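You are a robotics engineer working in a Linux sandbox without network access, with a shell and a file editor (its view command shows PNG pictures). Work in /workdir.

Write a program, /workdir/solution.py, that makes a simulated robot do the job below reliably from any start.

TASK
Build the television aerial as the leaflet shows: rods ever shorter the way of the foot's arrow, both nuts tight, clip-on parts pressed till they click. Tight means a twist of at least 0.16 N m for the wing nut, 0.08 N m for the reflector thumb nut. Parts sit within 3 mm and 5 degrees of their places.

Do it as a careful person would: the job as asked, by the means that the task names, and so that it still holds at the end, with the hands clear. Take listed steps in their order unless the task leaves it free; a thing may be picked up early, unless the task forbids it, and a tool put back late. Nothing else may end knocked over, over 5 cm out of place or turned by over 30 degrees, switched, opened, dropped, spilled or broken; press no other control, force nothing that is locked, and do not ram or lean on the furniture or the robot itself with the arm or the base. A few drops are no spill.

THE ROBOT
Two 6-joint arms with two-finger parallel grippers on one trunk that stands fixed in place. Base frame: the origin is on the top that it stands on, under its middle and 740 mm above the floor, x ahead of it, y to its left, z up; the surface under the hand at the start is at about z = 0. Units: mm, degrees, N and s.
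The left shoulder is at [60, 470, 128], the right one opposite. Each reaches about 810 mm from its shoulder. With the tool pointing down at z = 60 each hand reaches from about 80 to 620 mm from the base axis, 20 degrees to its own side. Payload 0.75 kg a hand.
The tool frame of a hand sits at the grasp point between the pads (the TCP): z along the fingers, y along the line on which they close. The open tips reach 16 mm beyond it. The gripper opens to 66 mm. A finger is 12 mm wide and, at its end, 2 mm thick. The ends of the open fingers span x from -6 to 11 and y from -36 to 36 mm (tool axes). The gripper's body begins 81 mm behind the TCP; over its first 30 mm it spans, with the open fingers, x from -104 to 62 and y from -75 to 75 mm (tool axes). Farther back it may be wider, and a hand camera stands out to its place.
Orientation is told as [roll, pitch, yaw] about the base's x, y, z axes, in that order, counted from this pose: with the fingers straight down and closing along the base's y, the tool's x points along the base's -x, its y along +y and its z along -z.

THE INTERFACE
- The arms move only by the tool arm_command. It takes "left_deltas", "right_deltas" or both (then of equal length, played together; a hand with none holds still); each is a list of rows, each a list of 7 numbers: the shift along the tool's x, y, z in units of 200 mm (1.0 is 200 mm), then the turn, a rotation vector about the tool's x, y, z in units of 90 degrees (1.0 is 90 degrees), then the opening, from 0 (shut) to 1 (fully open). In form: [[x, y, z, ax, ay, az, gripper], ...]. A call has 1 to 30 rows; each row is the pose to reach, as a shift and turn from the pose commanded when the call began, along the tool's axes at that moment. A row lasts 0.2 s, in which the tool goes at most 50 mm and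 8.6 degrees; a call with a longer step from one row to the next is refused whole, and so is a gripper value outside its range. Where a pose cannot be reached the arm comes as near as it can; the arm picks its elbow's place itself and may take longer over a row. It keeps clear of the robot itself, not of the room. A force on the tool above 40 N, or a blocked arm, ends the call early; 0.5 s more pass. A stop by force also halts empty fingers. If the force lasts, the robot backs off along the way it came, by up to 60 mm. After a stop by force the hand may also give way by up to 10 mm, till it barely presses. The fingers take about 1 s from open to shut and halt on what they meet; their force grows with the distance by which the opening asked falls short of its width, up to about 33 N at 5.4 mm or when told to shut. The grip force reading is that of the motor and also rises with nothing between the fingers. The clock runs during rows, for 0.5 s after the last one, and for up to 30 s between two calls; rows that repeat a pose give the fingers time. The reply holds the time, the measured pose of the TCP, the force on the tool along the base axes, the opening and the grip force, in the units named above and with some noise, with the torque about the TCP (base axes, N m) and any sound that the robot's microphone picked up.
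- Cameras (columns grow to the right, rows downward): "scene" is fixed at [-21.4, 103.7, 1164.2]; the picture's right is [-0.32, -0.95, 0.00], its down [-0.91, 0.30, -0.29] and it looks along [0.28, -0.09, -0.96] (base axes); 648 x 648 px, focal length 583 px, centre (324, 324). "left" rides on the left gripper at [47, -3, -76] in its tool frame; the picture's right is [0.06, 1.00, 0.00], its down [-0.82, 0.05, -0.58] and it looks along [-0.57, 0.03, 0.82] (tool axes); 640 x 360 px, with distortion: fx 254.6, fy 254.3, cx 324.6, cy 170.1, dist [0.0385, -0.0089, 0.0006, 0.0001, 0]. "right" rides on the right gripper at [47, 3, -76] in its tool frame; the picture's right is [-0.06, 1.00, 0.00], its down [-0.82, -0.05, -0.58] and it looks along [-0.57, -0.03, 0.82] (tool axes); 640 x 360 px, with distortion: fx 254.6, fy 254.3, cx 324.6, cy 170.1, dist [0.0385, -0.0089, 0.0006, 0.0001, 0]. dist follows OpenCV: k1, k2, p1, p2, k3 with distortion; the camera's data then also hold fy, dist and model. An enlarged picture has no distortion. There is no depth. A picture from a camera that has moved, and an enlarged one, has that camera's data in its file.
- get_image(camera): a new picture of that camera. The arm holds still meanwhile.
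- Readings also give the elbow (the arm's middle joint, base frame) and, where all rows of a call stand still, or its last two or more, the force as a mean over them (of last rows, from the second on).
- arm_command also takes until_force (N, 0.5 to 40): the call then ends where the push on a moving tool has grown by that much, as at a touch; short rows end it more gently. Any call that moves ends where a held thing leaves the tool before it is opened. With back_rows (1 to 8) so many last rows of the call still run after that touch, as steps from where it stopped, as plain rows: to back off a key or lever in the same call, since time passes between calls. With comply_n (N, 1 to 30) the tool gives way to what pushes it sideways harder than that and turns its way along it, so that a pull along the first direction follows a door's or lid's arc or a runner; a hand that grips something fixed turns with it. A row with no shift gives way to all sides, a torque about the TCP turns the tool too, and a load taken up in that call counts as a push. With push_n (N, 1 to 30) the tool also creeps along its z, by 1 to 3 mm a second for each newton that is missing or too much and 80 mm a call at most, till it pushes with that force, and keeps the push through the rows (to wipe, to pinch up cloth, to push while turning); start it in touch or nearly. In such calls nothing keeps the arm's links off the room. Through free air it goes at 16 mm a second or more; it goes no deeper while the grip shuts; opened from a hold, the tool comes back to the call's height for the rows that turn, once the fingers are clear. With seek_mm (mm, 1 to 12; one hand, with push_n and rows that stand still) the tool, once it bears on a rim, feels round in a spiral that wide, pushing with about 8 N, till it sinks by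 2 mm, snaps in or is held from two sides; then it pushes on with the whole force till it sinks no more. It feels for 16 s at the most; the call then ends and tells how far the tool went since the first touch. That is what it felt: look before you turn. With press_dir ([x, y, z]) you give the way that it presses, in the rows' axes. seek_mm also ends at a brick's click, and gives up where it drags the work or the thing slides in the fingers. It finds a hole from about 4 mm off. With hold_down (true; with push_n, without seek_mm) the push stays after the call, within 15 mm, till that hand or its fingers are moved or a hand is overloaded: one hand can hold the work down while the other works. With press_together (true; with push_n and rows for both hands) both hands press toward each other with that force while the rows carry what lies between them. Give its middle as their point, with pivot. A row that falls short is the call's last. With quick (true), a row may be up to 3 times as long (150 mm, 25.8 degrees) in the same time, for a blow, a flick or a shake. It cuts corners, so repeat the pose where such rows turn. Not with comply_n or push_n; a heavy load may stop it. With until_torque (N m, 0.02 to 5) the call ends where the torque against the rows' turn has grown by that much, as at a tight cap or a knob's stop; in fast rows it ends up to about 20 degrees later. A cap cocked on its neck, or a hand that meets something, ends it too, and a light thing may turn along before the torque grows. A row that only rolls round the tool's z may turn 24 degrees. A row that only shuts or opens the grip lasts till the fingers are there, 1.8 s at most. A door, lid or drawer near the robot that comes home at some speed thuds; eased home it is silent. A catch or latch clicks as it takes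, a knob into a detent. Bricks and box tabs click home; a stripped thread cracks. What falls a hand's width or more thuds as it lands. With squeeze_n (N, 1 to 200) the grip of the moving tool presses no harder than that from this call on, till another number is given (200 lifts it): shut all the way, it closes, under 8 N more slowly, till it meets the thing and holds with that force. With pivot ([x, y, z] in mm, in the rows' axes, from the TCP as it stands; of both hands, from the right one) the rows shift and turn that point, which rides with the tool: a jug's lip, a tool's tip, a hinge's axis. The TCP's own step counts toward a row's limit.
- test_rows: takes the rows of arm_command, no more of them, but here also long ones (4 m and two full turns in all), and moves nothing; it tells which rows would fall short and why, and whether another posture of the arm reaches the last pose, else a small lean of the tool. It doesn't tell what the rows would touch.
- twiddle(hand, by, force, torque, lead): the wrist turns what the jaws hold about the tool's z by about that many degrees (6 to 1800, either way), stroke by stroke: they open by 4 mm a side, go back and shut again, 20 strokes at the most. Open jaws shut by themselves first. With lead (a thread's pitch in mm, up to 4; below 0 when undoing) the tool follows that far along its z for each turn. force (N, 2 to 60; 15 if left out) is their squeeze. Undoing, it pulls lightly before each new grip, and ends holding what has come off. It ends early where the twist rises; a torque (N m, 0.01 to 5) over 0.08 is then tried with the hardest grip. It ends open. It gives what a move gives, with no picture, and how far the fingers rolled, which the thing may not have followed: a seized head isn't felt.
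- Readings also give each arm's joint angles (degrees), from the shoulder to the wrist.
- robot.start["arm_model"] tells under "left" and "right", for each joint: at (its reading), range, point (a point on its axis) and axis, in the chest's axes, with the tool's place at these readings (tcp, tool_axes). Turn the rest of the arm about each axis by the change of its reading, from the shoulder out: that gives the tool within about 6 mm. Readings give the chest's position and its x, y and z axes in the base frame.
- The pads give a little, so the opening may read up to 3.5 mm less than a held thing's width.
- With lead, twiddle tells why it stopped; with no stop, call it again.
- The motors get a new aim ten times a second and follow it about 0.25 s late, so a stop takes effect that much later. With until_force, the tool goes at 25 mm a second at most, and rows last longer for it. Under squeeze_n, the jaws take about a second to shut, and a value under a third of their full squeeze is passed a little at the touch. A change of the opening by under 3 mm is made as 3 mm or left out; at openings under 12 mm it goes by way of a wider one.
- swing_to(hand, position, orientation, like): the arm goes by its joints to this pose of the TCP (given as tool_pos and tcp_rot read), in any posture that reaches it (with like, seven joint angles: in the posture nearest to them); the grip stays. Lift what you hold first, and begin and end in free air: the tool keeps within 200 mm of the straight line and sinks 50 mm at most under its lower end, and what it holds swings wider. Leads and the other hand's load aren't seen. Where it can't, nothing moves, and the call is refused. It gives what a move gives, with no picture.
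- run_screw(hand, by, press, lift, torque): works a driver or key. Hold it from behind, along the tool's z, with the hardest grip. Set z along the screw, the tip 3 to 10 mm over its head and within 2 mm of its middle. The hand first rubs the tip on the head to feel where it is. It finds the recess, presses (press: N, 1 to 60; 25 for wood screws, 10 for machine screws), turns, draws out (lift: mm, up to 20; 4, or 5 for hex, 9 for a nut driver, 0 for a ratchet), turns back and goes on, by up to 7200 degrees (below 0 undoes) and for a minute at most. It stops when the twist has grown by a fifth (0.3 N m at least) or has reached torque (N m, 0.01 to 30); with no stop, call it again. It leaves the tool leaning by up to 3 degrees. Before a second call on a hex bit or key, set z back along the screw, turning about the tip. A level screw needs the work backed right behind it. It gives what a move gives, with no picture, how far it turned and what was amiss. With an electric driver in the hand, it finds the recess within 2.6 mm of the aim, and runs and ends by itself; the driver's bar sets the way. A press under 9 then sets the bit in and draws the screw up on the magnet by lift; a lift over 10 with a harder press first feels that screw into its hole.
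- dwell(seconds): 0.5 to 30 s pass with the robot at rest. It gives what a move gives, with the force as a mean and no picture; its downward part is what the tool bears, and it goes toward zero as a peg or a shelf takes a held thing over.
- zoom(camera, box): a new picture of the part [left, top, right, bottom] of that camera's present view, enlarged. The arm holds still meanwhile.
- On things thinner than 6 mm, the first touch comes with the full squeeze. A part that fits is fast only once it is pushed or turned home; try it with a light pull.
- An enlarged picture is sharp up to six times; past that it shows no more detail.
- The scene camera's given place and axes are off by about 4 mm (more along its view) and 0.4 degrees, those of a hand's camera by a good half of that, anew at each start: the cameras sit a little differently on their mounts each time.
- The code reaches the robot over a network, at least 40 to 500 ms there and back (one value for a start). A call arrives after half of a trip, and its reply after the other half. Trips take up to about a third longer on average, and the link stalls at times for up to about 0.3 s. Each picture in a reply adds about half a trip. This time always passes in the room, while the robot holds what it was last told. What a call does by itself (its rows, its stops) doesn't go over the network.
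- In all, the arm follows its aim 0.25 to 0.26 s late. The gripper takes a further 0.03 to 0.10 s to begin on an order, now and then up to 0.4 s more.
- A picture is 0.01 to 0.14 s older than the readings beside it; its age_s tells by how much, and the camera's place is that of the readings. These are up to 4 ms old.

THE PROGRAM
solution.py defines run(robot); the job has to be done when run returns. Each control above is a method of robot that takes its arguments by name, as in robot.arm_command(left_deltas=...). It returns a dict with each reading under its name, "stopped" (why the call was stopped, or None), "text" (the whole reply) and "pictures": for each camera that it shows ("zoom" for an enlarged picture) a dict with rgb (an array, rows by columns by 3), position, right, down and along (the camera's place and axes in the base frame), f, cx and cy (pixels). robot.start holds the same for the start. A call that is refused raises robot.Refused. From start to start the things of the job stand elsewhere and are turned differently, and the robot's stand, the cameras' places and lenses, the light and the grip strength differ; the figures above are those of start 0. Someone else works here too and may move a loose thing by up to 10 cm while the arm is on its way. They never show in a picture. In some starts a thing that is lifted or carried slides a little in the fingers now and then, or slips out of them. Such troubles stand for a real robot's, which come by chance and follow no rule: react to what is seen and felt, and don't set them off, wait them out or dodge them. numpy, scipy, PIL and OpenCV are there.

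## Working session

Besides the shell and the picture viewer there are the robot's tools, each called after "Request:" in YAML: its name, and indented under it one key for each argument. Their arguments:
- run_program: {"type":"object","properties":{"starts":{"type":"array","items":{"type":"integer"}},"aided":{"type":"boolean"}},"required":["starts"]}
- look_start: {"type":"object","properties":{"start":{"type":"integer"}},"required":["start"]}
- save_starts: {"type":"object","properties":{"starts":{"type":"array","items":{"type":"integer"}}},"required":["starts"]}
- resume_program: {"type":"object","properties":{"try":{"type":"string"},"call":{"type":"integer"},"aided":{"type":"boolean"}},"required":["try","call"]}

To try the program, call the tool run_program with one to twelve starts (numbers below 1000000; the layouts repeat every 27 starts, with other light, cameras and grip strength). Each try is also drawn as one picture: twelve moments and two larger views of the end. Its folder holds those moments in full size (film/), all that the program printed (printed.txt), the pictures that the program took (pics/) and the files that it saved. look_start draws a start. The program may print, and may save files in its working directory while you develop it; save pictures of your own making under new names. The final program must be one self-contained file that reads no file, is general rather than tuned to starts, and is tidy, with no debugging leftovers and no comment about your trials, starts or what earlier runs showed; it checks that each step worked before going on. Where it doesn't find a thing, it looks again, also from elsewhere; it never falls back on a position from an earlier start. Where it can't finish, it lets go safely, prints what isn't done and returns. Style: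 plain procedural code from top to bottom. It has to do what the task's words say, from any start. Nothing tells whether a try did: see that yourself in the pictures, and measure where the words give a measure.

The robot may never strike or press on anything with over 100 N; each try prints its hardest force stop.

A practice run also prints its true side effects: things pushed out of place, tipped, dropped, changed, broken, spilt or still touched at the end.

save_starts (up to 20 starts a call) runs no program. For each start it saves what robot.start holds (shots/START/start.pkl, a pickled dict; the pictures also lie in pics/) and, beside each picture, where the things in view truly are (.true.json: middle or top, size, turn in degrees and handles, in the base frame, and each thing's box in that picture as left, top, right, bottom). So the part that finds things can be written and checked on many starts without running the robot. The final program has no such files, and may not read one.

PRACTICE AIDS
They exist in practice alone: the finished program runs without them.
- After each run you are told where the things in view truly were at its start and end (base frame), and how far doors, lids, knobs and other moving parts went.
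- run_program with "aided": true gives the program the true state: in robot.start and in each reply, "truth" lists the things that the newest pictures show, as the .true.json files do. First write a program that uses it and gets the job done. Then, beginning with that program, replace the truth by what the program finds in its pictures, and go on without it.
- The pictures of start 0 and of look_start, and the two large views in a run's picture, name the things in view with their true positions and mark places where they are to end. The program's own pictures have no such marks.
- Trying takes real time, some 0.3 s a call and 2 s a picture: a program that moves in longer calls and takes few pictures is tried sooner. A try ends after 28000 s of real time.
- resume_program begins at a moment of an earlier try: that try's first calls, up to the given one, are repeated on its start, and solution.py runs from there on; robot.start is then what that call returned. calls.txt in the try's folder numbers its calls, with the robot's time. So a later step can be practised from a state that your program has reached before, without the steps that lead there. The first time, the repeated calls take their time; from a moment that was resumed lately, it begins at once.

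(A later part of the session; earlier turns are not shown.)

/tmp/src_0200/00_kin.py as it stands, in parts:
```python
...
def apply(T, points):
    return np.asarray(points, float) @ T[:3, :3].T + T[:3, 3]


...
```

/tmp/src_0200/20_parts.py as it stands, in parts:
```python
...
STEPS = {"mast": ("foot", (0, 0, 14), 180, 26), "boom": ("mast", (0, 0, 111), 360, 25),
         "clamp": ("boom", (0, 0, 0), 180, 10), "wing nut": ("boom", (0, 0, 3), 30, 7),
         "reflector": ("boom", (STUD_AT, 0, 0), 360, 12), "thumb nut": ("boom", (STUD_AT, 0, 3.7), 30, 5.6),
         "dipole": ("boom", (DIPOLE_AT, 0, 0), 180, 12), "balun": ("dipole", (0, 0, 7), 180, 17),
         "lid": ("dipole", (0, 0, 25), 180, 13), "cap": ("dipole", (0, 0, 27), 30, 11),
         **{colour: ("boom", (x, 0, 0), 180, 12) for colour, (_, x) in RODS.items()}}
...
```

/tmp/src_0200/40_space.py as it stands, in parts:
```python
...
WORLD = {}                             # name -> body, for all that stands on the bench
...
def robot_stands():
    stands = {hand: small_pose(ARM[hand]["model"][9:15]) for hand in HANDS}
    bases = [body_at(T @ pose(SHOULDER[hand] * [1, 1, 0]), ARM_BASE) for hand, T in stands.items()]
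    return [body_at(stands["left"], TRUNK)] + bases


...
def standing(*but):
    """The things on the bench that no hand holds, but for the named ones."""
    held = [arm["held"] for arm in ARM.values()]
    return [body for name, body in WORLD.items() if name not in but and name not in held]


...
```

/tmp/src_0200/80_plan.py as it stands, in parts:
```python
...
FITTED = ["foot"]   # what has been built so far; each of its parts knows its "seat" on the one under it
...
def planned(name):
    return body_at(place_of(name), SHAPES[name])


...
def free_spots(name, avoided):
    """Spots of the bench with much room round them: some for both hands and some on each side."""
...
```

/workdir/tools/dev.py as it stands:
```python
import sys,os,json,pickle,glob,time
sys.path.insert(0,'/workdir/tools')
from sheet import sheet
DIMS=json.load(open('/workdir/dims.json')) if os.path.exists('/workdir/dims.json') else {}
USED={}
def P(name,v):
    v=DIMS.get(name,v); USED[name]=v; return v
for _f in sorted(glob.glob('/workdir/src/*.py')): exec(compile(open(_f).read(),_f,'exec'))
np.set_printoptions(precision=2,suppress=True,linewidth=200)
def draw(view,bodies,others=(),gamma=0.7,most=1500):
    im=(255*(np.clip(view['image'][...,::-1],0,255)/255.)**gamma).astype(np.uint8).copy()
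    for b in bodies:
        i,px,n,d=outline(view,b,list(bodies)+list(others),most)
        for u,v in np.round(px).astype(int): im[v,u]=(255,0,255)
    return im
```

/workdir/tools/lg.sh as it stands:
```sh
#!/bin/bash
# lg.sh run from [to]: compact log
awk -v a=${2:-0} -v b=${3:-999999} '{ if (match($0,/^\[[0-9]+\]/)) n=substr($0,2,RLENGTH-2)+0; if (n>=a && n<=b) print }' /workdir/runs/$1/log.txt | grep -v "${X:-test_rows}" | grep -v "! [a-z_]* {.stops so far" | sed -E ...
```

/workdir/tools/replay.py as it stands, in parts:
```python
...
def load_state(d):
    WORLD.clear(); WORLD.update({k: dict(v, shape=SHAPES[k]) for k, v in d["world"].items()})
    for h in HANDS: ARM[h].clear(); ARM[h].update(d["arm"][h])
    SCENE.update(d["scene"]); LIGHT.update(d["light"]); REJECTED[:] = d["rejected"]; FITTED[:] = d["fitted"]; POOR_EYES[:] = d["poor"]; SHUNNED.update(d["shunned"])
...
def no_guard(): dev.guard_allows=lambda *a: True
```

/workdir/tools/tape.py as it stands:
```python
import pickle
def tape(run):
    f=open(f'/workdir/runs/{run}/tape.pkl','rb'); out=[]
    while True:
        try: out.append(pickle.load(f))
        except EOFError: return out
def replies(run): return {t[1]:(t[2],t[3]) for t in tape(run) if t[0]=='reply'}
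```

Request:
run_program:
  starts: [405,406,407,408,409,410,411,412,413,414]

```text
start 405: the program ran to its end; ended at 2439 s after 1507 calls; force stops 0; side effects: none; picture: runs/060_start405/film.png
truly, at the start (base frame, mm): aerial boom middle [103.0, -77.0, 12.0], turned -95.0 degrees; boom clamp middle [158.0, -344.0, 10.0], turned 174.0 degrees; reflector grid middle [411.0, 456.0, 58.0], turned 97.0 degrees; balun board middle [400.0, 285.0, 24.0], turned -90.0 degrees; aerial mast middle [151.0, 312.0, 15.0], turned 7.0 degrees; wing nut middle [230.0, -373.0, 15.0], turned 19.0 degrees; red aerial rod middle [385.0, -330.0, 21.0], turned -90.0 degrees; orange aerial rod middle [385.0, -225.0, 21.0], turned -90.0 degrees; yellow aerial rod middle [385.0, -400.0, 21.0], turned -90.0 degrees; green aerial rod middle [385.0, -295.0, 21.0], turned -90.0 degrees; blue aerial rod middle [385.0, -365.0, 21.0], turned -90.0 degrees; white aerial rod middle [385.0, -260.0, 21.0], turned -90.0 degrees; reflector thumb nut middle [177.0, -306.0, 15.0], turned -132.0 degrees; dipole loop middle [360.0, 350.0, 26.0], turned -90.0 degrees; grey dipole lid middle [298.0, 257.0, 13.0], turned -127.0 degrees; red dust cap middle [469.0, 307.0, 17.0], turned 77.0 degrees
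truly, at the end (base frame, mm): aerial boom middle [365.0, 30.0, 130.0], turned -90.0 degrees; boom clamp middle [365.0, 30.0, 131.0], turned -90.0 degrees; reflector grid middle [364.0, 214.0, 171.0], turned -89.0 degrees; balun board middle [364.0, 150.0, 156.0], turned 90.0 degrees; aerial mast middle [365.0, 30.0, 83.0], turned 91.0 degrees; wing nut middle [365.0, 30.0, 145.0], turned 179.0 degrees; red aerial rod middle [365.0, 85.0, 134.0], turned 90.0 degrees; orange aerial rod middle [366.0, -14.0, 134.0], turned 90.0 degrees; yellow aerial rod middle [366.0, -54.0, 134.0], turned 90.0 degrees; green aerial rod middle [366.0, -94.0, 134.0], turned 90.0 degrees; blue aerial rod middle [367.0, -133.0, 134.0], turned 91.0 degrees; white aerial rod middle [367.0, -171.0, 134.0], turned 91.0 degrees; reflector thumb nut middle [364.0, 200.0, 143.0], turned -82.0 degrees; dipole loop middle [364.0, 150.0, 139.0], turned -90.0 degrees; grey dipole lid middle [364.0, 150.0, 155.0], turned 91.0 degrees; red dust cap middle [364.0, 150.0, 169.0], turned 82.0 degrees
[317] wing nut: the right arm was stopped: stopped in row 19 (right hand): the held thing left the tool; the commanded pose is now the measured one
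[395] wing nut: the wing nut is not in the fingers
[466] wing nut: the left arm was stopped: stopped in row 3 (left hand): the held thing left the tool; the commanded pose is now the measured one
[776] thumb nut: the thumb nut does not lie as it did
The aerial is built.
calls 1507 cpu 291

start 406: the program ran to its end; ended at 2484 s after 1254 calls; force stops 0; side effects: none; picture: runs/060_start406/film.png
truly, at the start (base frame, mm): aerial boom middle [205.0, 20.0, 20.0], turned -90.0 degrees; boom clamp middle [113.0, -293.0, 6.0], turned -138.0 degrees; reflector grid middle [388.0, 418.0, 58.0], turned -86.0 degrees; balun board middle [400.0, 285.0, 24.0], turned -90.0 degrees; aerial mast middle [168.0, 307.0, 18.0], turned 142.0 degrees; wing nut middle [213.0, -397.0, 15.0], turned 169.0 degrees; red aerial rod middle [385.0, -330.0, 21.0], turned -90.0 degrees; orange aerial rod middle [385.0, -225.0, 21.0], turned -90.0 degrees; yellow aerial rod middle [385.0, -400.0, 21.0], turned -90.0 degrees; green aerial rod middle [385.0, -295.0, 21.0], turned -90.0 degrees; blue aerial rod middle [385.0, -365.0, 21.0], turned -90.0 degrees; white aerial rod middle [385.0, -260.0, 21.0], turned -90.0 degrees; reflector thumb nut middle [273.0, -269.0, 15.0], turned 37.0 degrees; dipole loop middle [360.0, 350.0, 26.0], turned -90.0 degrees; grey dipole lid middle [315.0, 285.0, 13.0], turned -90.0 degrees; red dust cap middle [508.0, 296.0, 17.0], turned -93.0 degrees
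truly, at the end (base frame, mm): aerial boom middle [365.0, 30.0, 130.0], turned -89.0 degrees; boom clamp middle [365.0, 30.0, 131.0], turned 90.0 degrees; reflector grid middle [362.0, 214.0, 171.0], turned -89.0 degrees; balun board middle [363.0, 150.0, 156.0], turned 91.0 degrees; aerial mast middle [365.0, 30.0, 83.0], turned 91.0 degrees; wing nut middle [365.0, 30.0, 145.0], turned 65.0 degrees; red aerial rod middle [364.0, 85.0, 134.0], turned 90.0 degrees; orange aerial rod middle [365.0, -14.0, 134.0], turned 90.0 degrees; yellow aerial rod middle [366.0, -54.0, 134.0], turned 91.0 degrees; green aerial rod middle [366.0, -94.0, 134.0], turned 91.0 degrees; blue aerial rod middle [367.0, -133.0, 134.0], turned 91.0 degrees; white aerial rod middle [368.0, -171.0, 134.0], turned 90.0 degrees; reflector thumb nut middle [362.0, 200.0, 143.0], turned -81.0 degrees; dipole loop middle [363.0, 150.0, 139.0], turned 91.0 degrees; grey dipole lid middle [363.0, 150.0, 155.0], turned 91.0 degrees; red dust cap middle [363.0, 150.0, 169.0], turned -82.0 degrees
The aerial is built.
calls 1254 cpu 234

start 407: the program ran to its end; ended at 2422 s after 1502 calls; force stops 0; side effects: none; picture: runs/060_start407/film.png
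truly, at the start (base frame, mm): aerial boom middle [151.0, -44.0, 8.0], turned 91.0 degrees; boom clamp middle [94.0, -282.0, 6.0], turned -83.0 degrees; reflector grid middle [360.0, 425.0, 58.0], turned -90.0 degrees; balun board middle [448.0, 264.0, 24.0], turned -107.0 degrees; aerial mast middle [146.0, 306.0, 16.0], turned -72.0 degrees; wing nut middle [261.0, -278.0, 15.0], turned 120.0 degrees; red aerial rod middle [224.0, -334.0, 15.0], turned -5.0 degrees; orange aerial rod middle [385.0, -225.0, 21.0], turned -90.0 degrees; yellow aerial rod middle [385.0, -400.0, 21.0], turned -90.0 degrees; green aerial rod middle [385.0, -295.0, 21.0], turned -90.0 degrees; blue aerial rod middle [385.0, -365.0, 21.0], turned -90.0 degrees; white aerial rod middle [385.0, -260.0, 21.0], turned -90.0 degrees; reflector thumb nut middle [157.0, -326.0, 7.0], turned -94.0 degrees; dipole loop middle [360.0, 350.0, 26.0], turned -90.0 degrees; grey dipole lid middle [315.0, 285.0, 13.0], turned -90.0 degrees; red dust cap middle [265.0, 255.0, 17.0], turned -2.0 degrees
truly, at the end (base frame, mm): aerial boom middle [365.0, 30.0, 130.0], turned -90.0 degrees; boom clamp middle [365.0, 30.0, 131.0], turned 89.0 degrees; reflector grid middle [364.0, 215.0, 171.0], turned -90.0 degrees; balun board middle [365.0, 150.0, 156.0], turned 90.0 degrees; aerial mast middle [365.0, 30.0, 83.0], turned 91.0 degrees; wing nut middle [365.0, 30.0, 145.0], turned 73.0 degrees; red aerial rod middle [365.0, 85.0, 134.0], turned -90.0 degrees; orange aerial rod middle [365.0, -14.0, 134.0], turned 90.0 degrees; yellow aerial rod middle [365.0, -54.0, 134.0], turned 90.0 degrees; green aerial rod middle [366.0, -94.0, 134.0], turned 90.0 degrees; blue aerial rod middle [366.0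, -133.0, 134.0], turned 91.0 degrees; white aerial rod middle [366.0, -171.0, 134.0], turned 90.0 degrees; reflector thumb nut middle [364.0, 200.0, 143.0], turned 98.0 degrees; dipole loop middle [364.0, 150.0, 139.0], turned 90.0 degrees; grey dipole lid middle [364.0, 150.0, 155.0], turned 90.0 degrees; red dust cap middle [364.0, 150.0, 169.0], turned 106.0 degrees
[393] wing nut: the wing nut is not tight
[438] wing nut: the wing nut is not tight
[514] wing nut: the wing nut is not tight
The aerial is built.
calls 1502 cpu 289

start 408: the program ran to its end; ended at 11297 s after 5902 calls; force stops 0; side effects: none; picture: runs/060_start408/film.png
truly, at the start (base frame, mm): aerial boom middle [205.0, 20.0, 20.0], turned -90.0 degrees; boom clamp middle [266.0, -428.0, 9.0], turned 156.0 degrees; reflector grid middle [432.0, 458.0, 58.0], turned 72.0 degrees; balun board middle [380.0, 265.0, 24.0], turned -14.0 degrees; aerial mast middle [180.0, 304.0, 19.0], turned 167.0 degrees; wing nut middle [503.0, -283.0, 15.0], turned 176.0 degrees; red aerial rod middle [407.0, -335.0, 15.0], turned -3.0 degrees; orange aerial rod middle [385.0, -225.0, 21.0], turned -90.0 degrees; yellow aerial rod middle [385.0, -400.0, 21.0], turned -90.0 degrees; green aerial rod middle [385.0, -295.0, 21.0], turned -90.0 degrees; blue aerial rod middle [385.0, -365.0, 21.0], turned -90.0 degrees; white aerial rod middle [385.0, -260.0, 21.0], turned -90.0 degrees; reflector thumb nut middle [219.0, -351.0, 15.0], turned -18.0 degrees; dipole loop middle [360.0, 350.0, 26.0], turned -90.0 degrees; grey dipole lid middle [271.0, 258.0, 13.0], turned -124.0 degrees; red dust cap middle [498.0, 354.0, 17.0], turned -1.0 degrees
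truly, at the end (base frame, mm): aerial boom middle [366.0, 30.0, 130.0], turned -90.0 degrees; boom clamp middle [366.0, 30.0, 131.0], turned 90.0 degrees; reflector grid middle [367.0, 214.0, 171.0], turned -90.0 degrees; balun board middle [366.0, 150.0, 156.0], turned 90.0 degrees; aerial mast middle [365.0, 30.0, 83.0], turned 90.0 degrees; wing nut middle [365.0, 30.0, 145.0], turned -98.0 degrees; red aerial rod middle [366.0, 85.0, 134.0], turned 90.0 degrees; orange aerial rod middle [365.0, -14.0, 134.0], turned 90.0 degrees; yellow aerial rod middle [245.0, -3.0, 21.0], turned -150.0 degrees; green aerial rod middle [201.0, -3.0, 21.0], turned -150.0 degrees; blue aerial rod middle [124.0, -76.0, 13.0], turned -30.0 degrees; white aerial rod middle [469.0, -513.0, 21.0], turned 180.0 degrees; reflector thumb nut middle [367.0, 200.0, 143.0], turned 1.0 degrees; dipole loop middle [366.0, 150.0, 139.0], turned 90.0 degrees; grey dipole lid middle [366.0, 150.0, 155.0], turned 90.0 degrees; red dust cap middle [366.0, 150.0, 169.0], turned 179.0 degrees
[200] clamp: the clamp does not lie as it did
[1656] yellow: the yellow does not come to lie as it should
[2048] yellow: the yellow does not come to lie as it should
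[2434] yellow: the yellow does not come to lie as it should
[2840] yellow: the yellow does not come to lie as it should
[3226] yellow: the yellow does not come to lie as it should
[3613] yellow: the yellow does not come to lie as it should
[4005] yellow: the yellow does not come to lie as it should
[4382] yellow: the yellow does not come to lie as it should
[4764] yellow: the yellow does not come to lie as it should
[5141] yellow: the yellow does not come to lie as it should
[5520] yellow: the yellow does not come to lie as it should
[5902] yellow: the yellow does not come to lie as it should
given up after orange
calls 5902 cpu 1333

start 409: the program ran to its end; ended at 2410 s after 1395 calls; force stops 0; side effects: none; picture: runs/060_start409/film.png
truly, at the start (base frame, mm): aerial boom middle [180.0, -2.0, 20.0], turned 119.0 degrees; boom clamp middle [123.0, -227.0, 6.0], turned -91.0 degrees; reflector grid middle [473.0, 415.0, 58.0], turned 90.0 degrees; balun board middle [520.0, 350.0, 21.0], turned -138.0 degrees; aerial mast middle [142.0, 318.0, 15.0], turned -62.0 degrees; wing nut middle [183.0, -364.0, 15.0], turned -170.0 degrees; red aerial rod middle [385.0, -330.0, 21.0], turned -90.0 degrees; orange aerial rod middle [385.0, -225.0, 21.0], turned -90.0 degrees; yellow aerial rod middle [385.0, -400.0, 21.0], turned -90.0 degrees; green aerial rod middle [385.0, -295.0, 21.0], turned -90.0 degrees; blue aerial rod middle [385.0, -365.0, 21.0], turned -90.0 degrees; white aerial rod middle [252.0, -334.0, 15.0], turned 177.0 degrees; reflector thumb nut middle [174.0, -299.0, 15.0], turned 167.0 degrees; dipole loop middle [360.0, 350.0, 26.0], turned -90.0 degrees; grey dipole lid middle [391.0, 285.0, 13.0], turned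 3.0 degrees; red dust cap middle [481.0, 298.0, 17.0], turned -57.0 degrees
truly, at the end (base frame, mm): aerial boom middle [365.0, 31.0, 130.0], turned -90.0 degrees; boom clamp middle [365.0, 30.0, 131.0], turned 91.0 degrees; reflector grid middle [365.0, 215.0, 171.0], turned -90.0 degrees; aerial mast middle [365.0, 30.0, 83.0], turned 90.0 degrees; wing nut middle [365.0, 30.0, 145.0], turned 88.0 degrees; red aerial rod middle [365.0, 86.0, 134.0], turned 90.0 degrees; orange aerial rod middle [365.0, -13.0, 134.0], turned 90.0 degrees; yellow aerial rod middle [365.0, -53.0, 134.0], turned 90.0 degrees; green aerial rod middle [365.0, -93.0, 134.0], turned 90.0 degrees; blue aerial rod middle [365.0, -132.0, 134.0], turned 90.0 degrees; white aerial rod middle [365.0, -170.0, 134.0], turned 90.0 degrees; reflector thumb nut middle [365.0, 201.0, 143.0], turned 108.0 degrees; dipole loop middle [365.0, 151.0, 139.0], turned 90.0 degrees; grey dipole lid middle [365.0, 151.0, 155.0], turned -90.0 degrees; red dust cap middle [365.0, 151.0, 169.0], turned -70.0 degrees; white lead plug middle [241.0, -493.0, 13.0], turned 1.0 degrees
[100] mast: the mast does not lie as it did
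[560] thumb nut: the right arm was stopped: stopped in row 10 (right hand): the held thing left the tool; the commanded pose is now the measured one
The aerial is built.
calls 1395 cpu 305

start 410: the program ran to its end; ended at 2874 s after 1610 calls; force stops 0; side effects: none; picture: runs/060_start410/film.png
truly, at the start (base frame, mm): aerial boom middle [205.0, -80.0, 20.0], turned -90.0 degrees; boom clamp middle [80.0, -340.0, 6.0], turned 118.0 degrees; reflector grid middle [360.0, 325.0, 58.0], turned -90.0 degrees; balun board middle [408.0, 170.0, 24.0], turned -133.0 degrees; aerial mast middle [194.0, 261.0, 19.0], turned -31.0 degrees; wing nut middle [237.0, -383.0, 15.0], turned -171.0 degrees; red aerial rod middle [385.0, -430.0, 21.0], turned -90.0 degrees; orange aerial rod middle [424.0, -325.0, 15.0], turned -6.0 degrees; yellow aerial rod middle [491.0, -528.0, 12.0], turned -87.0 degrees; green aerial rod middle [385.0, -395.0, 21.0], turned -90.0 degrees; blue aerial rod middle [385.0, -465.0, 21.0], turned -90.0 degrees; white aerial rod middle [385.0, -360.0, 21.0], turned -90.0 degrees; reflector thumb nut middle [177.0, -370.0, 15.0], turned -180.0 degrees; dipole loop middle [360.0, 250.0, 26.0], turned -90.0 degrees; grey dipole lid middle [315.0, 185.0, 13.0], turned -90.0 degrees; red dust cap middle [486.0, 181.0, 17.0], turned -77.0 degrees
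truly, at the end (base frame, mm): aerial boom middle [365.0, -71.0, 130.0], turned -90.0 degrees; boom clamp middle [365.0, -70.0, 131.0], turned -90.0 degrees; reflector grid middle [365.0, 113.0, 171.0], turned -90.0 degrees; balun board middle [365.0, 49.0, 156.0], turned -90.0 degrees; aerial mast middle [365.0, -71.0, 83.0], turned 90.0 degrees; wing nut middle [365.0, -71.0, 145.0], turned -61.0 degrees; red aerial rod middle [365.0, -16.0, 134.0], turned 90.0 degrees; orange aerial rod middle [365.0, -115.0, 134.0], turned 90.0 degrees; yellow aerial rod middle [365.0, -155.0, 134.0], turned 89.0 degrees; green aerial rod middle [365.0, -195.0, 134.0], turned 90.0 degrees; blue aerial rod middle [365.0, -234.0, 134.0], turned 90.0 degrees; white aerial rod middle [365.0, -272.0, 134.0], turned 90.0 degrees; reflector thumb nut middle [365.0, 99.0, 143.0], turned -80.0 degrees; dipole loop middle [365.0, 49.0, 139.0], turned 90.0 degrees; grey dipole lid middle [365.0, 49.0, 155.0], turned -90.0 degrees; red dust cap middle [365.0, 49.0, 169.0], turned 79.0 degrees
The aerial is built.
calls 1610 cpu 328

start 411: the program ran to its end; ended at 2371 s after 1374 calls; force stops 0; side effects: none; picture: runs/060_start411/film.png
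truly, at the start (base frame, mm): aerial boom middle [205.0, -80.0, 20.0], turned -90.0 degrees; boom clamp middle [260.0, -323.0, 14.0], turned 77.0 degrees; reflector grid middle [360.0, 325.0, 58.0], turned -90.0 degrees; balun board middle [405.0, 168.0, 24.0], turned -127.0 degrees; aerial mast middle [132.0, 197.0, 16.0], turned 74.0 degrees; wing nut middle [175.0, -373.0, 15.0], turned -128.0 degrees; red aerial rod middle [255.0, -463.0, 15.0], turned 172.0 degrees; orange aerial rod middle [385.0, -325.0, 21.0], turned -90.0 degrees; yellow aerial rod middle [385.0, -500.0, 21.0], turned -90.0 degrees; green aerial rod middle [385.0, -395.0, 21.0], turned -90.0 degrees; blue aerial rod middle [385.0, -465.0, 21.0], turned -90.0 degrees; white aerial rod middle [385.0, -360.0, 21.0], turned -90.0 degrees; reflector thumb nut middle [217.0, -384.0, 15.0], turned -148.0 degrees; dipole loop middle [360.0, 250.0, 26.0], turned -90.0 degrees; grey dipole lid middle [281.0, 144.0, 13.0], turned 77.0 degrees; red dust cap middle [519.0, 270.0, 9.0], turned -18.0 degrees
truly, at the end (base frame, mm): aerial boom middle [365.0, -70.0, 130.0], turned -90.0 degrees; boom clamp middle [365.0, -70.0, 131.0], turned -90.0 degrees; reflector grid middle [366.0, 115.0, 171.0], turned -90.0 degrees; balun board middle [365.0, 51.0, 156.0], turned -90.0 degrees; aerial mast middle [365.0, -70.0, 83.0], turned 90.0 degrees; wing nut middle [365.0, -70.0, 145.0], turned 69.0 degrees; red aerial rod middle [365.0, -15.0, 134.0], turned -90.0 degrees; orange aerial rod middle [365.0, -114.0, 134.0], turned 89.0 degrees; yellow aerial rod middle [365.0, -154.0, 134.0], turned 90.0 degrees; green aerial rod middle [365.0, -194.0, 134.0], turned 90.0 degrees; blue aerial rod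 middle [365.0, -233.0, 134.0], turned 90.0 degrees; white aerial rod middle [365.0, -271.0, 134.0], turned 90.0 degrees; reflector thumb nut middle [365.0, 100.0, 143.0], turned -27.0 degrees; dipole loop middle [365.0, 50.0, 139.0], turned 90.0 degrees; grey dipole lid middle [365.0, 50.0, 155.0], turned -90.0 degrees; red dust cap middle [365.0, 50.0, 169.0], turned 141.0 degrees
The aerial is built.
calls 1374 cpu 237

start 412: the program ran to its end; ended at 2426 s after 1500 calls; force stops 0; side effects: none; picture: runs/060_start412/film.png
truly, at the start (base frame, mm): aerial boom middle [233.0, -122.0, 20.0], turned 95.0 degrees; boom clamp middle [135.0, -308.0, 6.0], turned -51.0 degrees; reflector grid middle [360.0, 325.0, 58.0], turned -90.0 degrees; balun board middle [415.0, 175.0, 24.0], turned 105.0 degrees; aerial mast middle [202.0, 292.0, 19.0], turned -101.0 degrees; wing nut middle [249.0, -374.0, 15.0], turned 38.0 degrees; red aerial rod middle [356.0, -427.0, 15.0], turned -5.0 degrees; orange aerial rod middle [385.0, -325.0, 21.0], turned -90.0 degrees; yellow aerial rod middle [385.0, -500.0, 21.0], turned -90.0 degrees; green aerial rod middle [385.0, -395.0, 21.0], turned -90.0 degrees; blue aerial rod middle [385.0, -465.0, 21.0], turned -90.0 degrees; white aerial rod middle [385.0, -360.0, 21.0], turned -90.0 degrees; reflector thumb nut middle [194.0, -372.0, 15.0], turned -76.0 degrees; dipole loop middle [387.0, 245.0, 26.0], turned -82.0 degrees; grey dipole lid middle [328.0, 160.0, 13.0], turned 8.0 degrees; red dust cap middle [545.0, 212.0, 9.0], turned 119.0 degrees
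truly, at the end (base frame, mm): aerial boom middle [365.0, -69.0, 130.0], turned -90.0 degrees; boom clamp middle [366.0, -69.0, 131.0], turned 90.0 degrees; reflector grid middle [365.0, 115.0, 171.0], turned -90.0 degrees; balun board middle [365.0, 51.0, 156.0], turned 90.0 degrees; aerial mast middle [365.0, -70.0, 83.0], turned 90.0 degrees; wing nut middle [365.0, -70.0, 145.0], turned 29.0 degrees; red aerial rod middle [365.0, -14.0, 134.0], turned 90.0 degrees; orange aerial rod middle [366.0, -113.0, 134.0], turned -89.0 degrees; yellow aerial rod middle [366.0, -153.0, 134.0], turned -90.0 degrees; green aerial rod middle [366.0, -193.0, 134.0], turned 90.0 degrees; blue aerial rod middle [366.0, -232.0, 134.0], turned 90.0 degrees; white aerial rod middle [366.0, -270.0, 134.0], turned 90.0 degrees; reflector thumb nut middle [365.0, 101.0, 143.0], turned 34.0 degrees; dipole loop middle [365.0, 51.0, 139.0], turned -90.0 degrees; grey dipole lid middle [365.0, 51.0, 155.0], turned 90.0 degrees; red dust cap middle [365.0, 51.0, 169.0], turned -138.0 degrees
The aerial is built.
calls 1500 cpu 266

start 413: the program ran to its end; ended at 2247 s after 1355 calls; force stops 0; side effects: none; picture: runs/060_start413/film.png
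truly, at the start (base frame, mm): aerial boom middle [242.0, 92.0, 20.0], turned 88.0 degrees; boom clamp middle [229.0, -194.0, 14.0], turned -153.0 degrees; reflector grid middle [317.0, 434.0, 58.0], turned 101.0 degrees; balun board middle [370.0, 278.0, 24.0], turned -170.0 degrees; aerial mast middle [151.0, 304.0, 16.0], turned 22.0 degrees; wing nut middle [237.0, -303.0, 15.0], turned -63.0 degrees; red aerial rod middle [385.0, -330.0, 21.0], turned -90.0 degrees; orange aerial rod middle [385.0, -225.0, 21.0], turned -90.0 degrees; yellow aerial rod middle [353.0, -405.0, 15.0], turned -106.0 degrees; green aerial rod middle [385.0, -295.0, 21.0], turned -90.0 degrees; blue aerial rod middle [163.0, -257.0, 13.0], turned -173.0 degrees; white aerial rod middle [385.0, -260.0, 21.0], turned -90.0 degrees; reflector thumb nut middle [198.0, -460.0, 7.0], turned 179.0 degrees; dipole loop middle [360.0, 350.0, 26.0], turned -90.0 degrees; grey dipole lid middle [315.0, 285.0, 13.0], turned -90.0 degrees; red dust cap middle [449.0, 280.0, 17.0], turned 124.0 degrees
truly, at the end (base frame, mm): aerial boom middle [365.0, 30.0, 130.0], turned -90.0 degrees; boom clamp middle [365.0, 30.0, 131.0], turned -90.0 degrees; reflector grid middle [365.0, 215.0, 171.0], turned -90.0 degrees; balun board middle [365.0, 150.0, 156.0], turned -90.0 degrees; aerial mast middle [365.0, 30.0, 83.0], turned 90.0 degrees; wing nut middle [365.0, 30.0, 145.0], turned 17.0 degrees; red aerial rod middle [365.0, 85.0, 134.0], turned -90.0 degrees; orange aerial rod middle [365.0, -14.0, 134.0], turned 90.0 degrees; yellow aerial rod middle [366.0, -54.0, 134.0], turned 90.0 degrees; green aerial rod middle [366.0, -94.0, 134.0], turned 90.0 degrees; blue aerial rod middle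 [366.0, -133.0, 134.0], turned 90.0 degrees; white aerial rod middle [366.0, -171.0, 134.0], turned 90.0 degrees; reflector thumb nut middle [364.0, 200.0, 143.0], turned 99.0 degrees; dipole loop middle [365.0, 150.0, 139.0], turned 90.0 degrees; grey dipole lid middle [365.0, 150.0, 155.0], turned -90.0 degrees; red dust cap middle [365.0, 150.0, 169.0], turned -130.0 degrees
The aerial is built.
calls 1355 cpu 231

start 414: the program ran to its end; ended at 2561 s after 1339 calls; force stops 0; side effects: none; picture: runs/060_start414/film.png
truly, at the start (base frame, mm): aerial boom middle [205.0, -80.0, 20.0], turned -90.0 degrees; boom clamp middle [193.0, -529.0, 9.0], turned -35.0 degrees; reflector grid middle [360.0, 325.0, 58.0], turned -90.0 degrees; balun board middle [523.0, 182.0, 21.0], turned -139.0 degrees; aerial mast middle [205.0, 271.0, 19.0], turned -65.0 degrees; wing nut middle [256.0, -374.0, 15.0], turned 146.0 degrees; red aerial rod middle [385.0, -430.0, 21.0], turned -90.0 degrees; orange aerial rod middle [385.0, -325.0, 21.0], turned -90.0 degrees; yellow aerial rod middle [429.0, -536.0, 13.0], turned -97.0 degrees; green aerial rod middle [385.0, -395.0, 21.0], turned -90.0 degrees; blue aerial rod middle [385.0, -465.0, 21.0], turned -90.0 degrees; white aerial rod middle [385.0, -360.0, 21.0], turned -90.0 degrees; reflector thumb nut middle [508.0, -378.0, 15.0], turned -70.0 degrees; dipole loop middle [360.0, 250.0, 26.0], turned -90.0 degrees; grey dipole lid middle [315.0, 185.0, 13.0], turned -90.0 degrees; red dust cap middle [319.0, 396.0, 7.0], turned -180.0 degrees
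truly, at the end (base frame, mm): aerial boom middle [365.0, -70.0, 130.0], turned -90.0 degrees; boom clamp middle [366.0, -70.0, 131.0], turned 90.0 degrees; reflector grid middle [365.0, 114.0, 171.0], turned -90.0 degrees; balun board middle [365.0, 50.0, 156.0], turned -90.0 degrees; aerial mast middle [365.0, -70.0, 83.0], turned 90.0 degrees; wing nut middle [365.0, -70.0, 145.0], turned -178.0 degrees; red aerial rod middle [365.0, -15.0, 134.0], turned 90.0 degrees; orange aerial rod middle [365.0, -114.0, 134.0], turned 90.0 degrees; yellow aerial rod middle [365.0, -154.0, 134.0], turned 90.0 degrees; green aerial rod middle [365.0, -194.0, 134.0], turned 90.0 degrees; blue aerial rod middle [366.0, -233.0, 134.0], turned 90.0 degrees; white aerial rod middle [366.0, -271.0, 134.0], turned 90.0 degrees; reflector thumb nut middle [365.0, 100.0, 143.0], turned -167.0 degrees; dipole loop middle [365.0, 50.0, 139.0], turned 90.0 degrees; grey dipole lid middle [365.0, 50.0, 155.0], turned -90.0 degrees; red dust cap middle [365.0, 50.0, 169.0], turned 119.0 degrees
[228] clamp: the clamp does not lie as it did
The aerial is built.
calls 1339 cpu 268
```

```bash
cd /workdir; W=220 tools/lg.sh 060_start408 1000 2100 | grep -E "do_step|put_aside|< plan|FAILED" | head -90
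```

```text
[1020] > put_aside blue ('red',)
[1026] < plan leg(right w14/26 at [ 385. -362. 20.] lean 0 up 1.0 out 40 q44 -> right w14/26 at [125. -75. 12.] lean 0 up 1.0 out 40 q48 last True)
[1059] > put_aside yellow ('red',)
[1064] < plan leg(right w14/26 at [ 385. -398. 20.] lean 1 up 1.0 out 40 q43 -> right w14/26 at [245. 0. 20.] lean 0 up 1.0 out 40 q34 last True)
[1098] > put_aside white ('red',)
[1104] < plan leg(right w14/26 at [ 386. -258. 20.] lean 10 up 1.0 out 40 q48 -> right w14/26 at [ 470. -510. 20.] lean 10 up 1.0 out 40 q49 last True)
[1135] < plan leg(right w21.9/34 at [ 407. -333. 15.] lean 40 up -0.0 out 40 q24 -> right w21.9/34 at [110. 195. 12.] lean 50 up 1.0 out 40 q19 last False)
[1172] < plan leg(left w14/26 at [109. 197. 12.] lean 0 up 1.0 out 40 q33 -> left w14/26 at [366. 88. 133.] lean 0 up 1.0 out 1 q32 last True)
[1214] > do_step orange 0
[1222] < plan leg(right w14/26 at [ 386. -223. 20.] lean 10 up 1.0 out 40 q45 -> right w14/26 at [366. -11. 133.] lean 10 up 1.0 out 1 q28 last True)
[1263] > do_step yellow 0
[1276] > put_aside green ('yellow',)
[1285] < plan leg(left w14/26 at [200. 3. 20.] lean 1 up 1.0 out 40 q35 -> left w14/26 at [200. 0. 20.] lean 0 up 1.0 out 40 q34 last True)
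[1317] > put_aside green ('yellow',)
[1326] < plan leg(left w14/26 at [200. 0. 20.] lean 1 up 1.0 out 40 q35 -> left w14/26 at [200. 0. 20.] lean 0 up 1.0 out 40 q34 last True)
[1358] > put_aside green ('yellow',)
[1370] < plan leg(left w14/26 at [200. -1. 20.] lean 0 up 1.0 out 40 q34 -> left w14/26 at [200. 0. 20.] lean 0 up 1.0 out 40 q34 last True)
[1405] > put_aside green ('yellow',)
[1416] < plan leg(left w14/26 at [200. -1. 20.] lean 0 up 1.0 out 40 q34 -> left w14/26 at [200. 0. 20.] lean 0 up 1.0 out 40 q34 last True)
[1449] > put_aside green ('yellow',)
[1460] < plan leg(left w14/26 at [200. -1. 20.] lean 0 up 1.0 out 40 q34 -> left w14/26 at [200. 0. 20.] lean 0 up 1.0 out 40 q34 last True)
[1495] > put_aside green ('yellow',)
[1504] < plan leg(left w14/26 at [199. 0. 20.] lean 0 up 1.0 out 40 q34 -> left w14/26 at [200. 0. 20.] lean 0 up 1.0 out 40 q34 last True)
[1537] > put_aside green ('yellow',)
[1546] < plan leg(left w14/26 at [200. 1. 20.] lean 0 up 1.0 out 40 q34 -> left w14/26 at [200. 0. 20.] lean 0 up 1.0 out 40 q34 last True)
[1578] > put_aside green ('yellow',)
[1587] < plan leg(left w14/26 at [201. -0. 20.] lean 0 up 1.0 out 40 q34 -> left w14/26 at [200. 0. 20.] lean 0 up 1.0 out 40 q34 last True)
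[1619] > put_aside green ('yellow',)
[1630] < plan leg(left w14/26 at [200. -1. 20.] lean 0 up 1.0 out 40 q34 -> left w14/26 at [200. 0. 20.] lean 0 up 1.0 out 40 q34 last True)
[1656] < do_step TROUBLE the yellow does not come to lie as it should
[1656] FAILED yellow the yellow does not come to lie as it should
[1656] > do_step yellow 1
[1677] > put_aside green ('yellow',)
[1686] < plan leg(left w14/26 at [200. 0. 20.] lean 0 up 1.0 out 40 q35 -> left w14/26 at [200. 0. 20.] lean 0 up 1.0 out 40 q34 last True)
[1716] > put_aside green ('yellow',)
[1727] < plan leg(left w14/26 at [200. -2. 20.] lean 0 up 1.0 out 40 q34 -> left w14/26 at [200. 0. 20.] lean 0 up 1.0 out 40 q34 last True)
[1762] > put_aside green ('yellow',)
[1771] < plan leg(left w14/26 at [200. 0. 20.] lean 0 up 1.0 out 40 q34 -> left w14/26 at [200. 0. 20.] lean 0 up 1.0 out 40 q34 last True)
[1806] > put_aside green ('yellow',)
[1815] < plan leg(left w14/26 at [200. 0. 20.] lean 1 up 1.0 out 40 q34 -> left w14/26 at [200. 0. 20.] lean 0 up 1.0 out 40 q34 last True)
[1847] > put_aside green ('yellow',)
[1856] < plan leg(left w14/26 at [199. 0. 20.] lean 1 up 1.0 out 40 q34 -> left w14/26 at [200. 0. 20.] lean 0 up 1.0 out 40 q34 last True)
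[1888] > put_aside green ('yellow',)
[1897] < plan leg(left w14/26 at [199. 0. 20.] lean 1 up 1.0 out 40 q34 -> left w14/26 at [200. 0. 20.] lean 0 up 1.0 out 40 q34 last True)
[1929] > put_aside green ('yellow',)
[1940] < plan leg(left w14/26 at [200. -1. 20.] lean 0 up 1.0 out 40 q34 -> left w14/26 at [200. 0. 20.] lean 0 up 1.0 out 40 q34 last True)
[1975] > put_aside green ('yellow',)
[1984] < plan leg(left w14/26 at [199. 0. 20.] lean 0 up 1.0 out 40 q34 -> left w14/26 at [200. 0. 20.] lean 0 up 1.0 out 40 q34 last True)
[2016] > put_aside green ('yellow',)
[2025] < plan leg(left w14/26 at [200. 0. 20.] lean 0 up 1.0 out 40 q34 -> left w14/26 at [200. 0. 20.] lean 0 up 1.0 out 40 q34 last True)
[2048] < do_step TROUBLE the yellow does not come to lie as it should
[2048] FAILED yellow the yellow does not come to lie as it should
[2048] > do_step yellow 2
[2069] > put_aside green ('yellow',)
[2078] < plan leg(left w14/26 at [199. 0. 20.] lean 0 up 1.0 out 40 q35 -> left w14/26 at [200. 0. 20.] lean 0 up 1.0 out 40 q34 last True)
```

```bash
cd /workdir && W=260 tools/lg.sh 060_start407 255 640 | grep -vE "settle|observe|grip" | head -90
```

```text
[272] > lower_into_place right 0 4.0
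[281] offset clamp [ 0.31 -0.04 3.55] [ 0.12 -0.04 -0.11]
[285] offset clamp [ 0.51 -0.17 3.5 ] [ 0.72 -0. 0.1 ]
[285] > let_go right 34
[291] SEAT clamp False [ 0.7 0.36 -0.04] [ 0.14 -0.12 -0.13] 0.90
[291] checkpoint clamp
[291] > do_step wing nut 0
[291] > inspect wing nut
[296] recognise wing nut {'score': 1.09, 'support': 0.82, 'colour': 0.77, 'shown': 1.0} off [0.5 3.7]
[296] < inspect True
[296] > plan wing nut True
[297] < plan leg(right w35.5/48 at [ 262. -275. 15.] lean 10 up 0.0 out 40 q40 -> right w35.5/48 at [215. 0. 8.] lean 60 up 1.0 out 40 q28 last False)
[297] > pick_up wing nut right w35.5/48 at [ 262. -275. 15.] lean 10 up 0.0 out 40 q40
[308] > put_down right right w35.5/48 at [215. 0. 8.] lean 60 up 1.0 out 40 q28
[312] > let_go right 47.5
[314] > inspect wing nut
[321] recognise wing nut {'score': 1.1, 'support': 0.92, 'colour': 0.72, 'shown': 1.0} off [5.9 1.2]
[321] < inspect True
[322] > plan wing nut True
[323] < plan leg(left w13.8/26 at [218. -5. 8.] lean 0 up 1.0 out 40 q32 -> left w13.8/26 at [375. 37. 136.] lean 0 up 1.0 out 1 q21 last True)
[323] > pick_up wing nut left w13.8/26 at [218. -5. 8.] lean 0 up 1.0 out 40 q32
[340] > lower_into_place left 60 6.25
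[346] offset wing nut [ 0.37 -0.46 4.94] [-0.24 -0.75 0.19]
[350] offset wing nut [ 0.17 -0.27 4.82] [ 0.3 -0.07 -1. ]
[350] offset wing nut [ 0.17 -0.27 4.82] [ 0.3 -0.07 -1. ]
[350] > let_go left 25.8
[356] SEAT wing nut False [ 0.55 -0.2 5.08] [ 0.25 1.02 59.11] 0.90
[356] > turn_nut wing nut 3600 180 45 200 0.36
[356] > reach_part wing nut 180
[369] < reach_part left
[387] twist 0.06 0.07 0.02 0.05 0.04 0.01 0.06 0.04 pad [372.9 37.8 135.7]
[387] > let_go left 46
[389] < turn_nut 0.06
[393] SEAT wing nut False [ 0.74 -0.04 4.33] [-0.07 0.59 61.04] 0.89
[393] < do_step TROUBLE the wing nut is not tight
[393] FAILED wing nut the wing nut is not tight
[393] checkpoint fail1
[393] > do_step wing nut 1
[393] > take_stock
[403] AERIAL moved [0.5 1.1] 0.58
[403] > turn_nut wing nut 3600 180 45 200 0.36
[403] > reach_part wing nut 180
[412] < reach_part left
[432] twist 0.04 -0.02 0.02 -0.02 0.01 0.05 0.04 0.04 pad [372.5 38.4 135.1]
[432] > let_go left 46
[434] < turn_nut 0.04
[438] SEAT wing nut False [ 0.8 -0.04 3.57] [-0.26 0.69 64.83] 0.88
[438] < do_step TROUBLE the wing nut is not tight
[438] FAILED wing nut the wing nut is not tight
[438] checkpoint fail2
[438] > do_step wing nut 2
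[438] > take_stock
[449] AERIAL moved [0.6 1.2] 0.60
[449] > turn_nut wing nut 3600 180 45 200 0.36
[449] > reach_part wing nut 180
[463] < reach_part left
[506] twist 0.07 0.04 0.03 0.02 0.01 0.06 0.05 0.04 0.08 0.04 0.03 0.01 0.06 0.05 0.06 0.04 0.04 0.03 0.07 0.04 pad [373. 37.6 143.7] 12.2
[508] > let_go left 46
[510] < turn_nut 0.07
[514] SEAT wing nut False [0.75 0.02 1.58] [-0.05 0.16 86.58] 0.89
[514] < do_step TROUBLE the wing nut is not tight
[514] FAILED wing nut the wing nut is not tight
[514] checkpoint fail3
[514] > do_step wing nut 3
[514] > take_stock
[524] AERIAL moved [1.1 1.1] 0.64
[524] > turn_nut wing nut 3600 180 45 200 0.36
[524] > reach_part wing nut 180
[534] < reach_part left
[582] twist 0.08 0.01 0.07 0.04 0.06 0.05 0.08 0.03 0.06 0.05 0.04 0.05 0.08 0.04 0.04 0.03 0.12 0.27 0.64 0.71 pad [373.6 37.9 142.9]
[582] > let_go left 46
[584] < turn_nut 0.64
[588] SEAT wing nut False [ 0.36 -0.07 -0.03] [ 0.22 0.5 -18.13] 0.83
[588] checkpoint wing nut
[588] > do_step reflector 0
[589] > inspect reflector
[596] recognise reflector {'score': 1.01, 'support': 0.83, 'colour': 0.63, 'shown': 0.93} off [ 68.2 179.9]
[596] < inspect True
[596] > plan reflector True
[596] < plan leg(left w12/24 at [368. 418. 20.] lean 0 up 1.0 out 40 q44 -> left w12/24 at [373. 209. 133.] lean 1 up 1.0 out 1 q36 last True)
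[596] > pick_up reflector left w12/24 at [368. 418. 20.] lean 0 up 1.0 out 40 q44
[614] > lower_into_place left 0 4.0
[620] offset reflector [-0.18 -0.42 3.96] [-0.14 0.01 0.03]
[624] offset reflector [-0.29 -0.35 3.96] [-0.22 0.08 -0.04]
[624] > let_go left 24
[630] SEAT reflector False [-0.19 -0.31 -0.12] [-0.08 -0.01 0.01] 0.88
[630] checkpoint reflector
[630] > do_step thumb nut 0
[631] > inspect thumb nut
[636] recognise thumb nut {'score': 1.15, 'support': 0.92, 'colour': 0.76, 'shown': 1.0} off [1.2 0.8]
```

```bash
cd /workdir && W=220 tools/lg.sh 060_start408 900 1030 | grep -E "do_step|put_aside|< plan|FAILED"; cat > /tmp/t2.py <<'EOF'
import sys; sys.path.insert(0,'/workdir/tools')
from replay import *
no_guard()
run='060_start408'
for t in tape(run):
    if t[0]=='enter' and t[2]=='plan' and t[3][1]==False and t[1]<1330:
        load_state(t[4]); name=t[3][0]
        avoided=[WORLD[name], *(planned(n) for n in STEPS if n not in FITTED)]
        pts=np.vstack([apply(b["T"], b["shape"]["probes"]) for b in standing(name) + robot_stands() + avoided]); pts=pts[(pts[:,2]>10)&(pts[:,2]<250)]
        print(t[1],name,WORLD[name]['T'][:3,3].round(),[(int(s[0]),int(s[1]),int(cKDTree(pts[:,:2]).query(s[:2])[0])) for s in free_spots(name,avoided)])
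    if t[1]>1400: break
EOF
python /tmp/t2.py; grep -h "> put_aside" runs/05[036]*/log.txt runs/060*/log.txt | wc -l; grep -c "> put_aside" runs/05[036]*/log.txt runs/060*/log.txt | grep -v ":0"
```

```text
[907] > do_step cap 0
[912] < plan leg(left w16/28 at [499. 356. 8.] lean 0 up 1.0 out 40 q13 -> left w16/28 at [367. 152. 160.] lean 1 up 1.0 out 1 q32 last True)
[975] > do_step red 0
[980] > put_aside green ('red',)
[986] < plan leg(right w14/26 at [ 386. -293. 21.] lean 3 up 1.0 out 40 q46 -> right w14/26 at [200. 0. 20.] lean 0 up 1.0 out 40 q36 last True)
[1020] > put_aside blue ('red',)
[1026] < plan leg(right w14/26 at [ 385. -362. 20.] lean 0 up 1.0 out 40 q44 -> right w14/26 at [125. -75. 12.] lean 0 up 1.0 out 40 q48 last True)
985 green [ 386. -293.   21.] [(140, 0, 90), (200, 0, 72), (140, -60, 107), (140, 105, 120), (470, 510, 115), (110, 165, 141), (140, -105, 126), (140, -165, 152), (200, -120, 87)]
1025 blue [ 385. -362.   20.] [(125, -15, 67), (125, -75, 98), (110, 45, 54), (470, 510, 115), (470, 450, 102), (110, 195, 129), (125, -135, 131), (140, -195, 154), (125, -75, 98)]
1064 yellow [ 385. -398.   20.] [(110, 15, 52), (245, 0, 28), (170, 0, 10), (470, 510, 115), (470, 450, 102), (110, 195, 129), (470, -510, 92), (200, -165, 95), (410, -510, 77)]
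1104 white [ 386. -258.   20.] [(110, 15, 52), (200, 0, 5), (110, -45, 19), (470, 510, 115), (470, 450, 102), (110, 195, 129), (470, -510, 92), (200, -165, 95), (305, -510, 122)]
1283 green [200.   3.  20.] [(110, 15, 52), (200, 0, 5), (110, -45, 19), (470, 510, 115), (470, 450, 102), (110, 195, 129), (200, -255, 127), (245, -300, 133), (200, -165, 95)]
1324 green [200.   0.  20.] [(110, 15, 52), (200, 0, 6), (110, -45, 19), (470, 510, 115), (470, 450, 102), (110, 195, 129), (200, -255, 127), (245, -300, 133), (200, -165, 95)]
137
runs/050_start115/log.txt:5
runs/050_start167/log.txt:2
runs/050_start59/log.txt:3
runs/053_start52/log.txt:2
runs/056_start102/log.txt:1
runs/056_start75/log.txt:1
runs/056_start76/log.txt:2
runs/056_start78/log.txt:1
runs/056_start79/log.txt:2
runs/060_start408/log.txt:112
runs/060_start410/log.txt:2
runs/060_start412/log.txt:4
```

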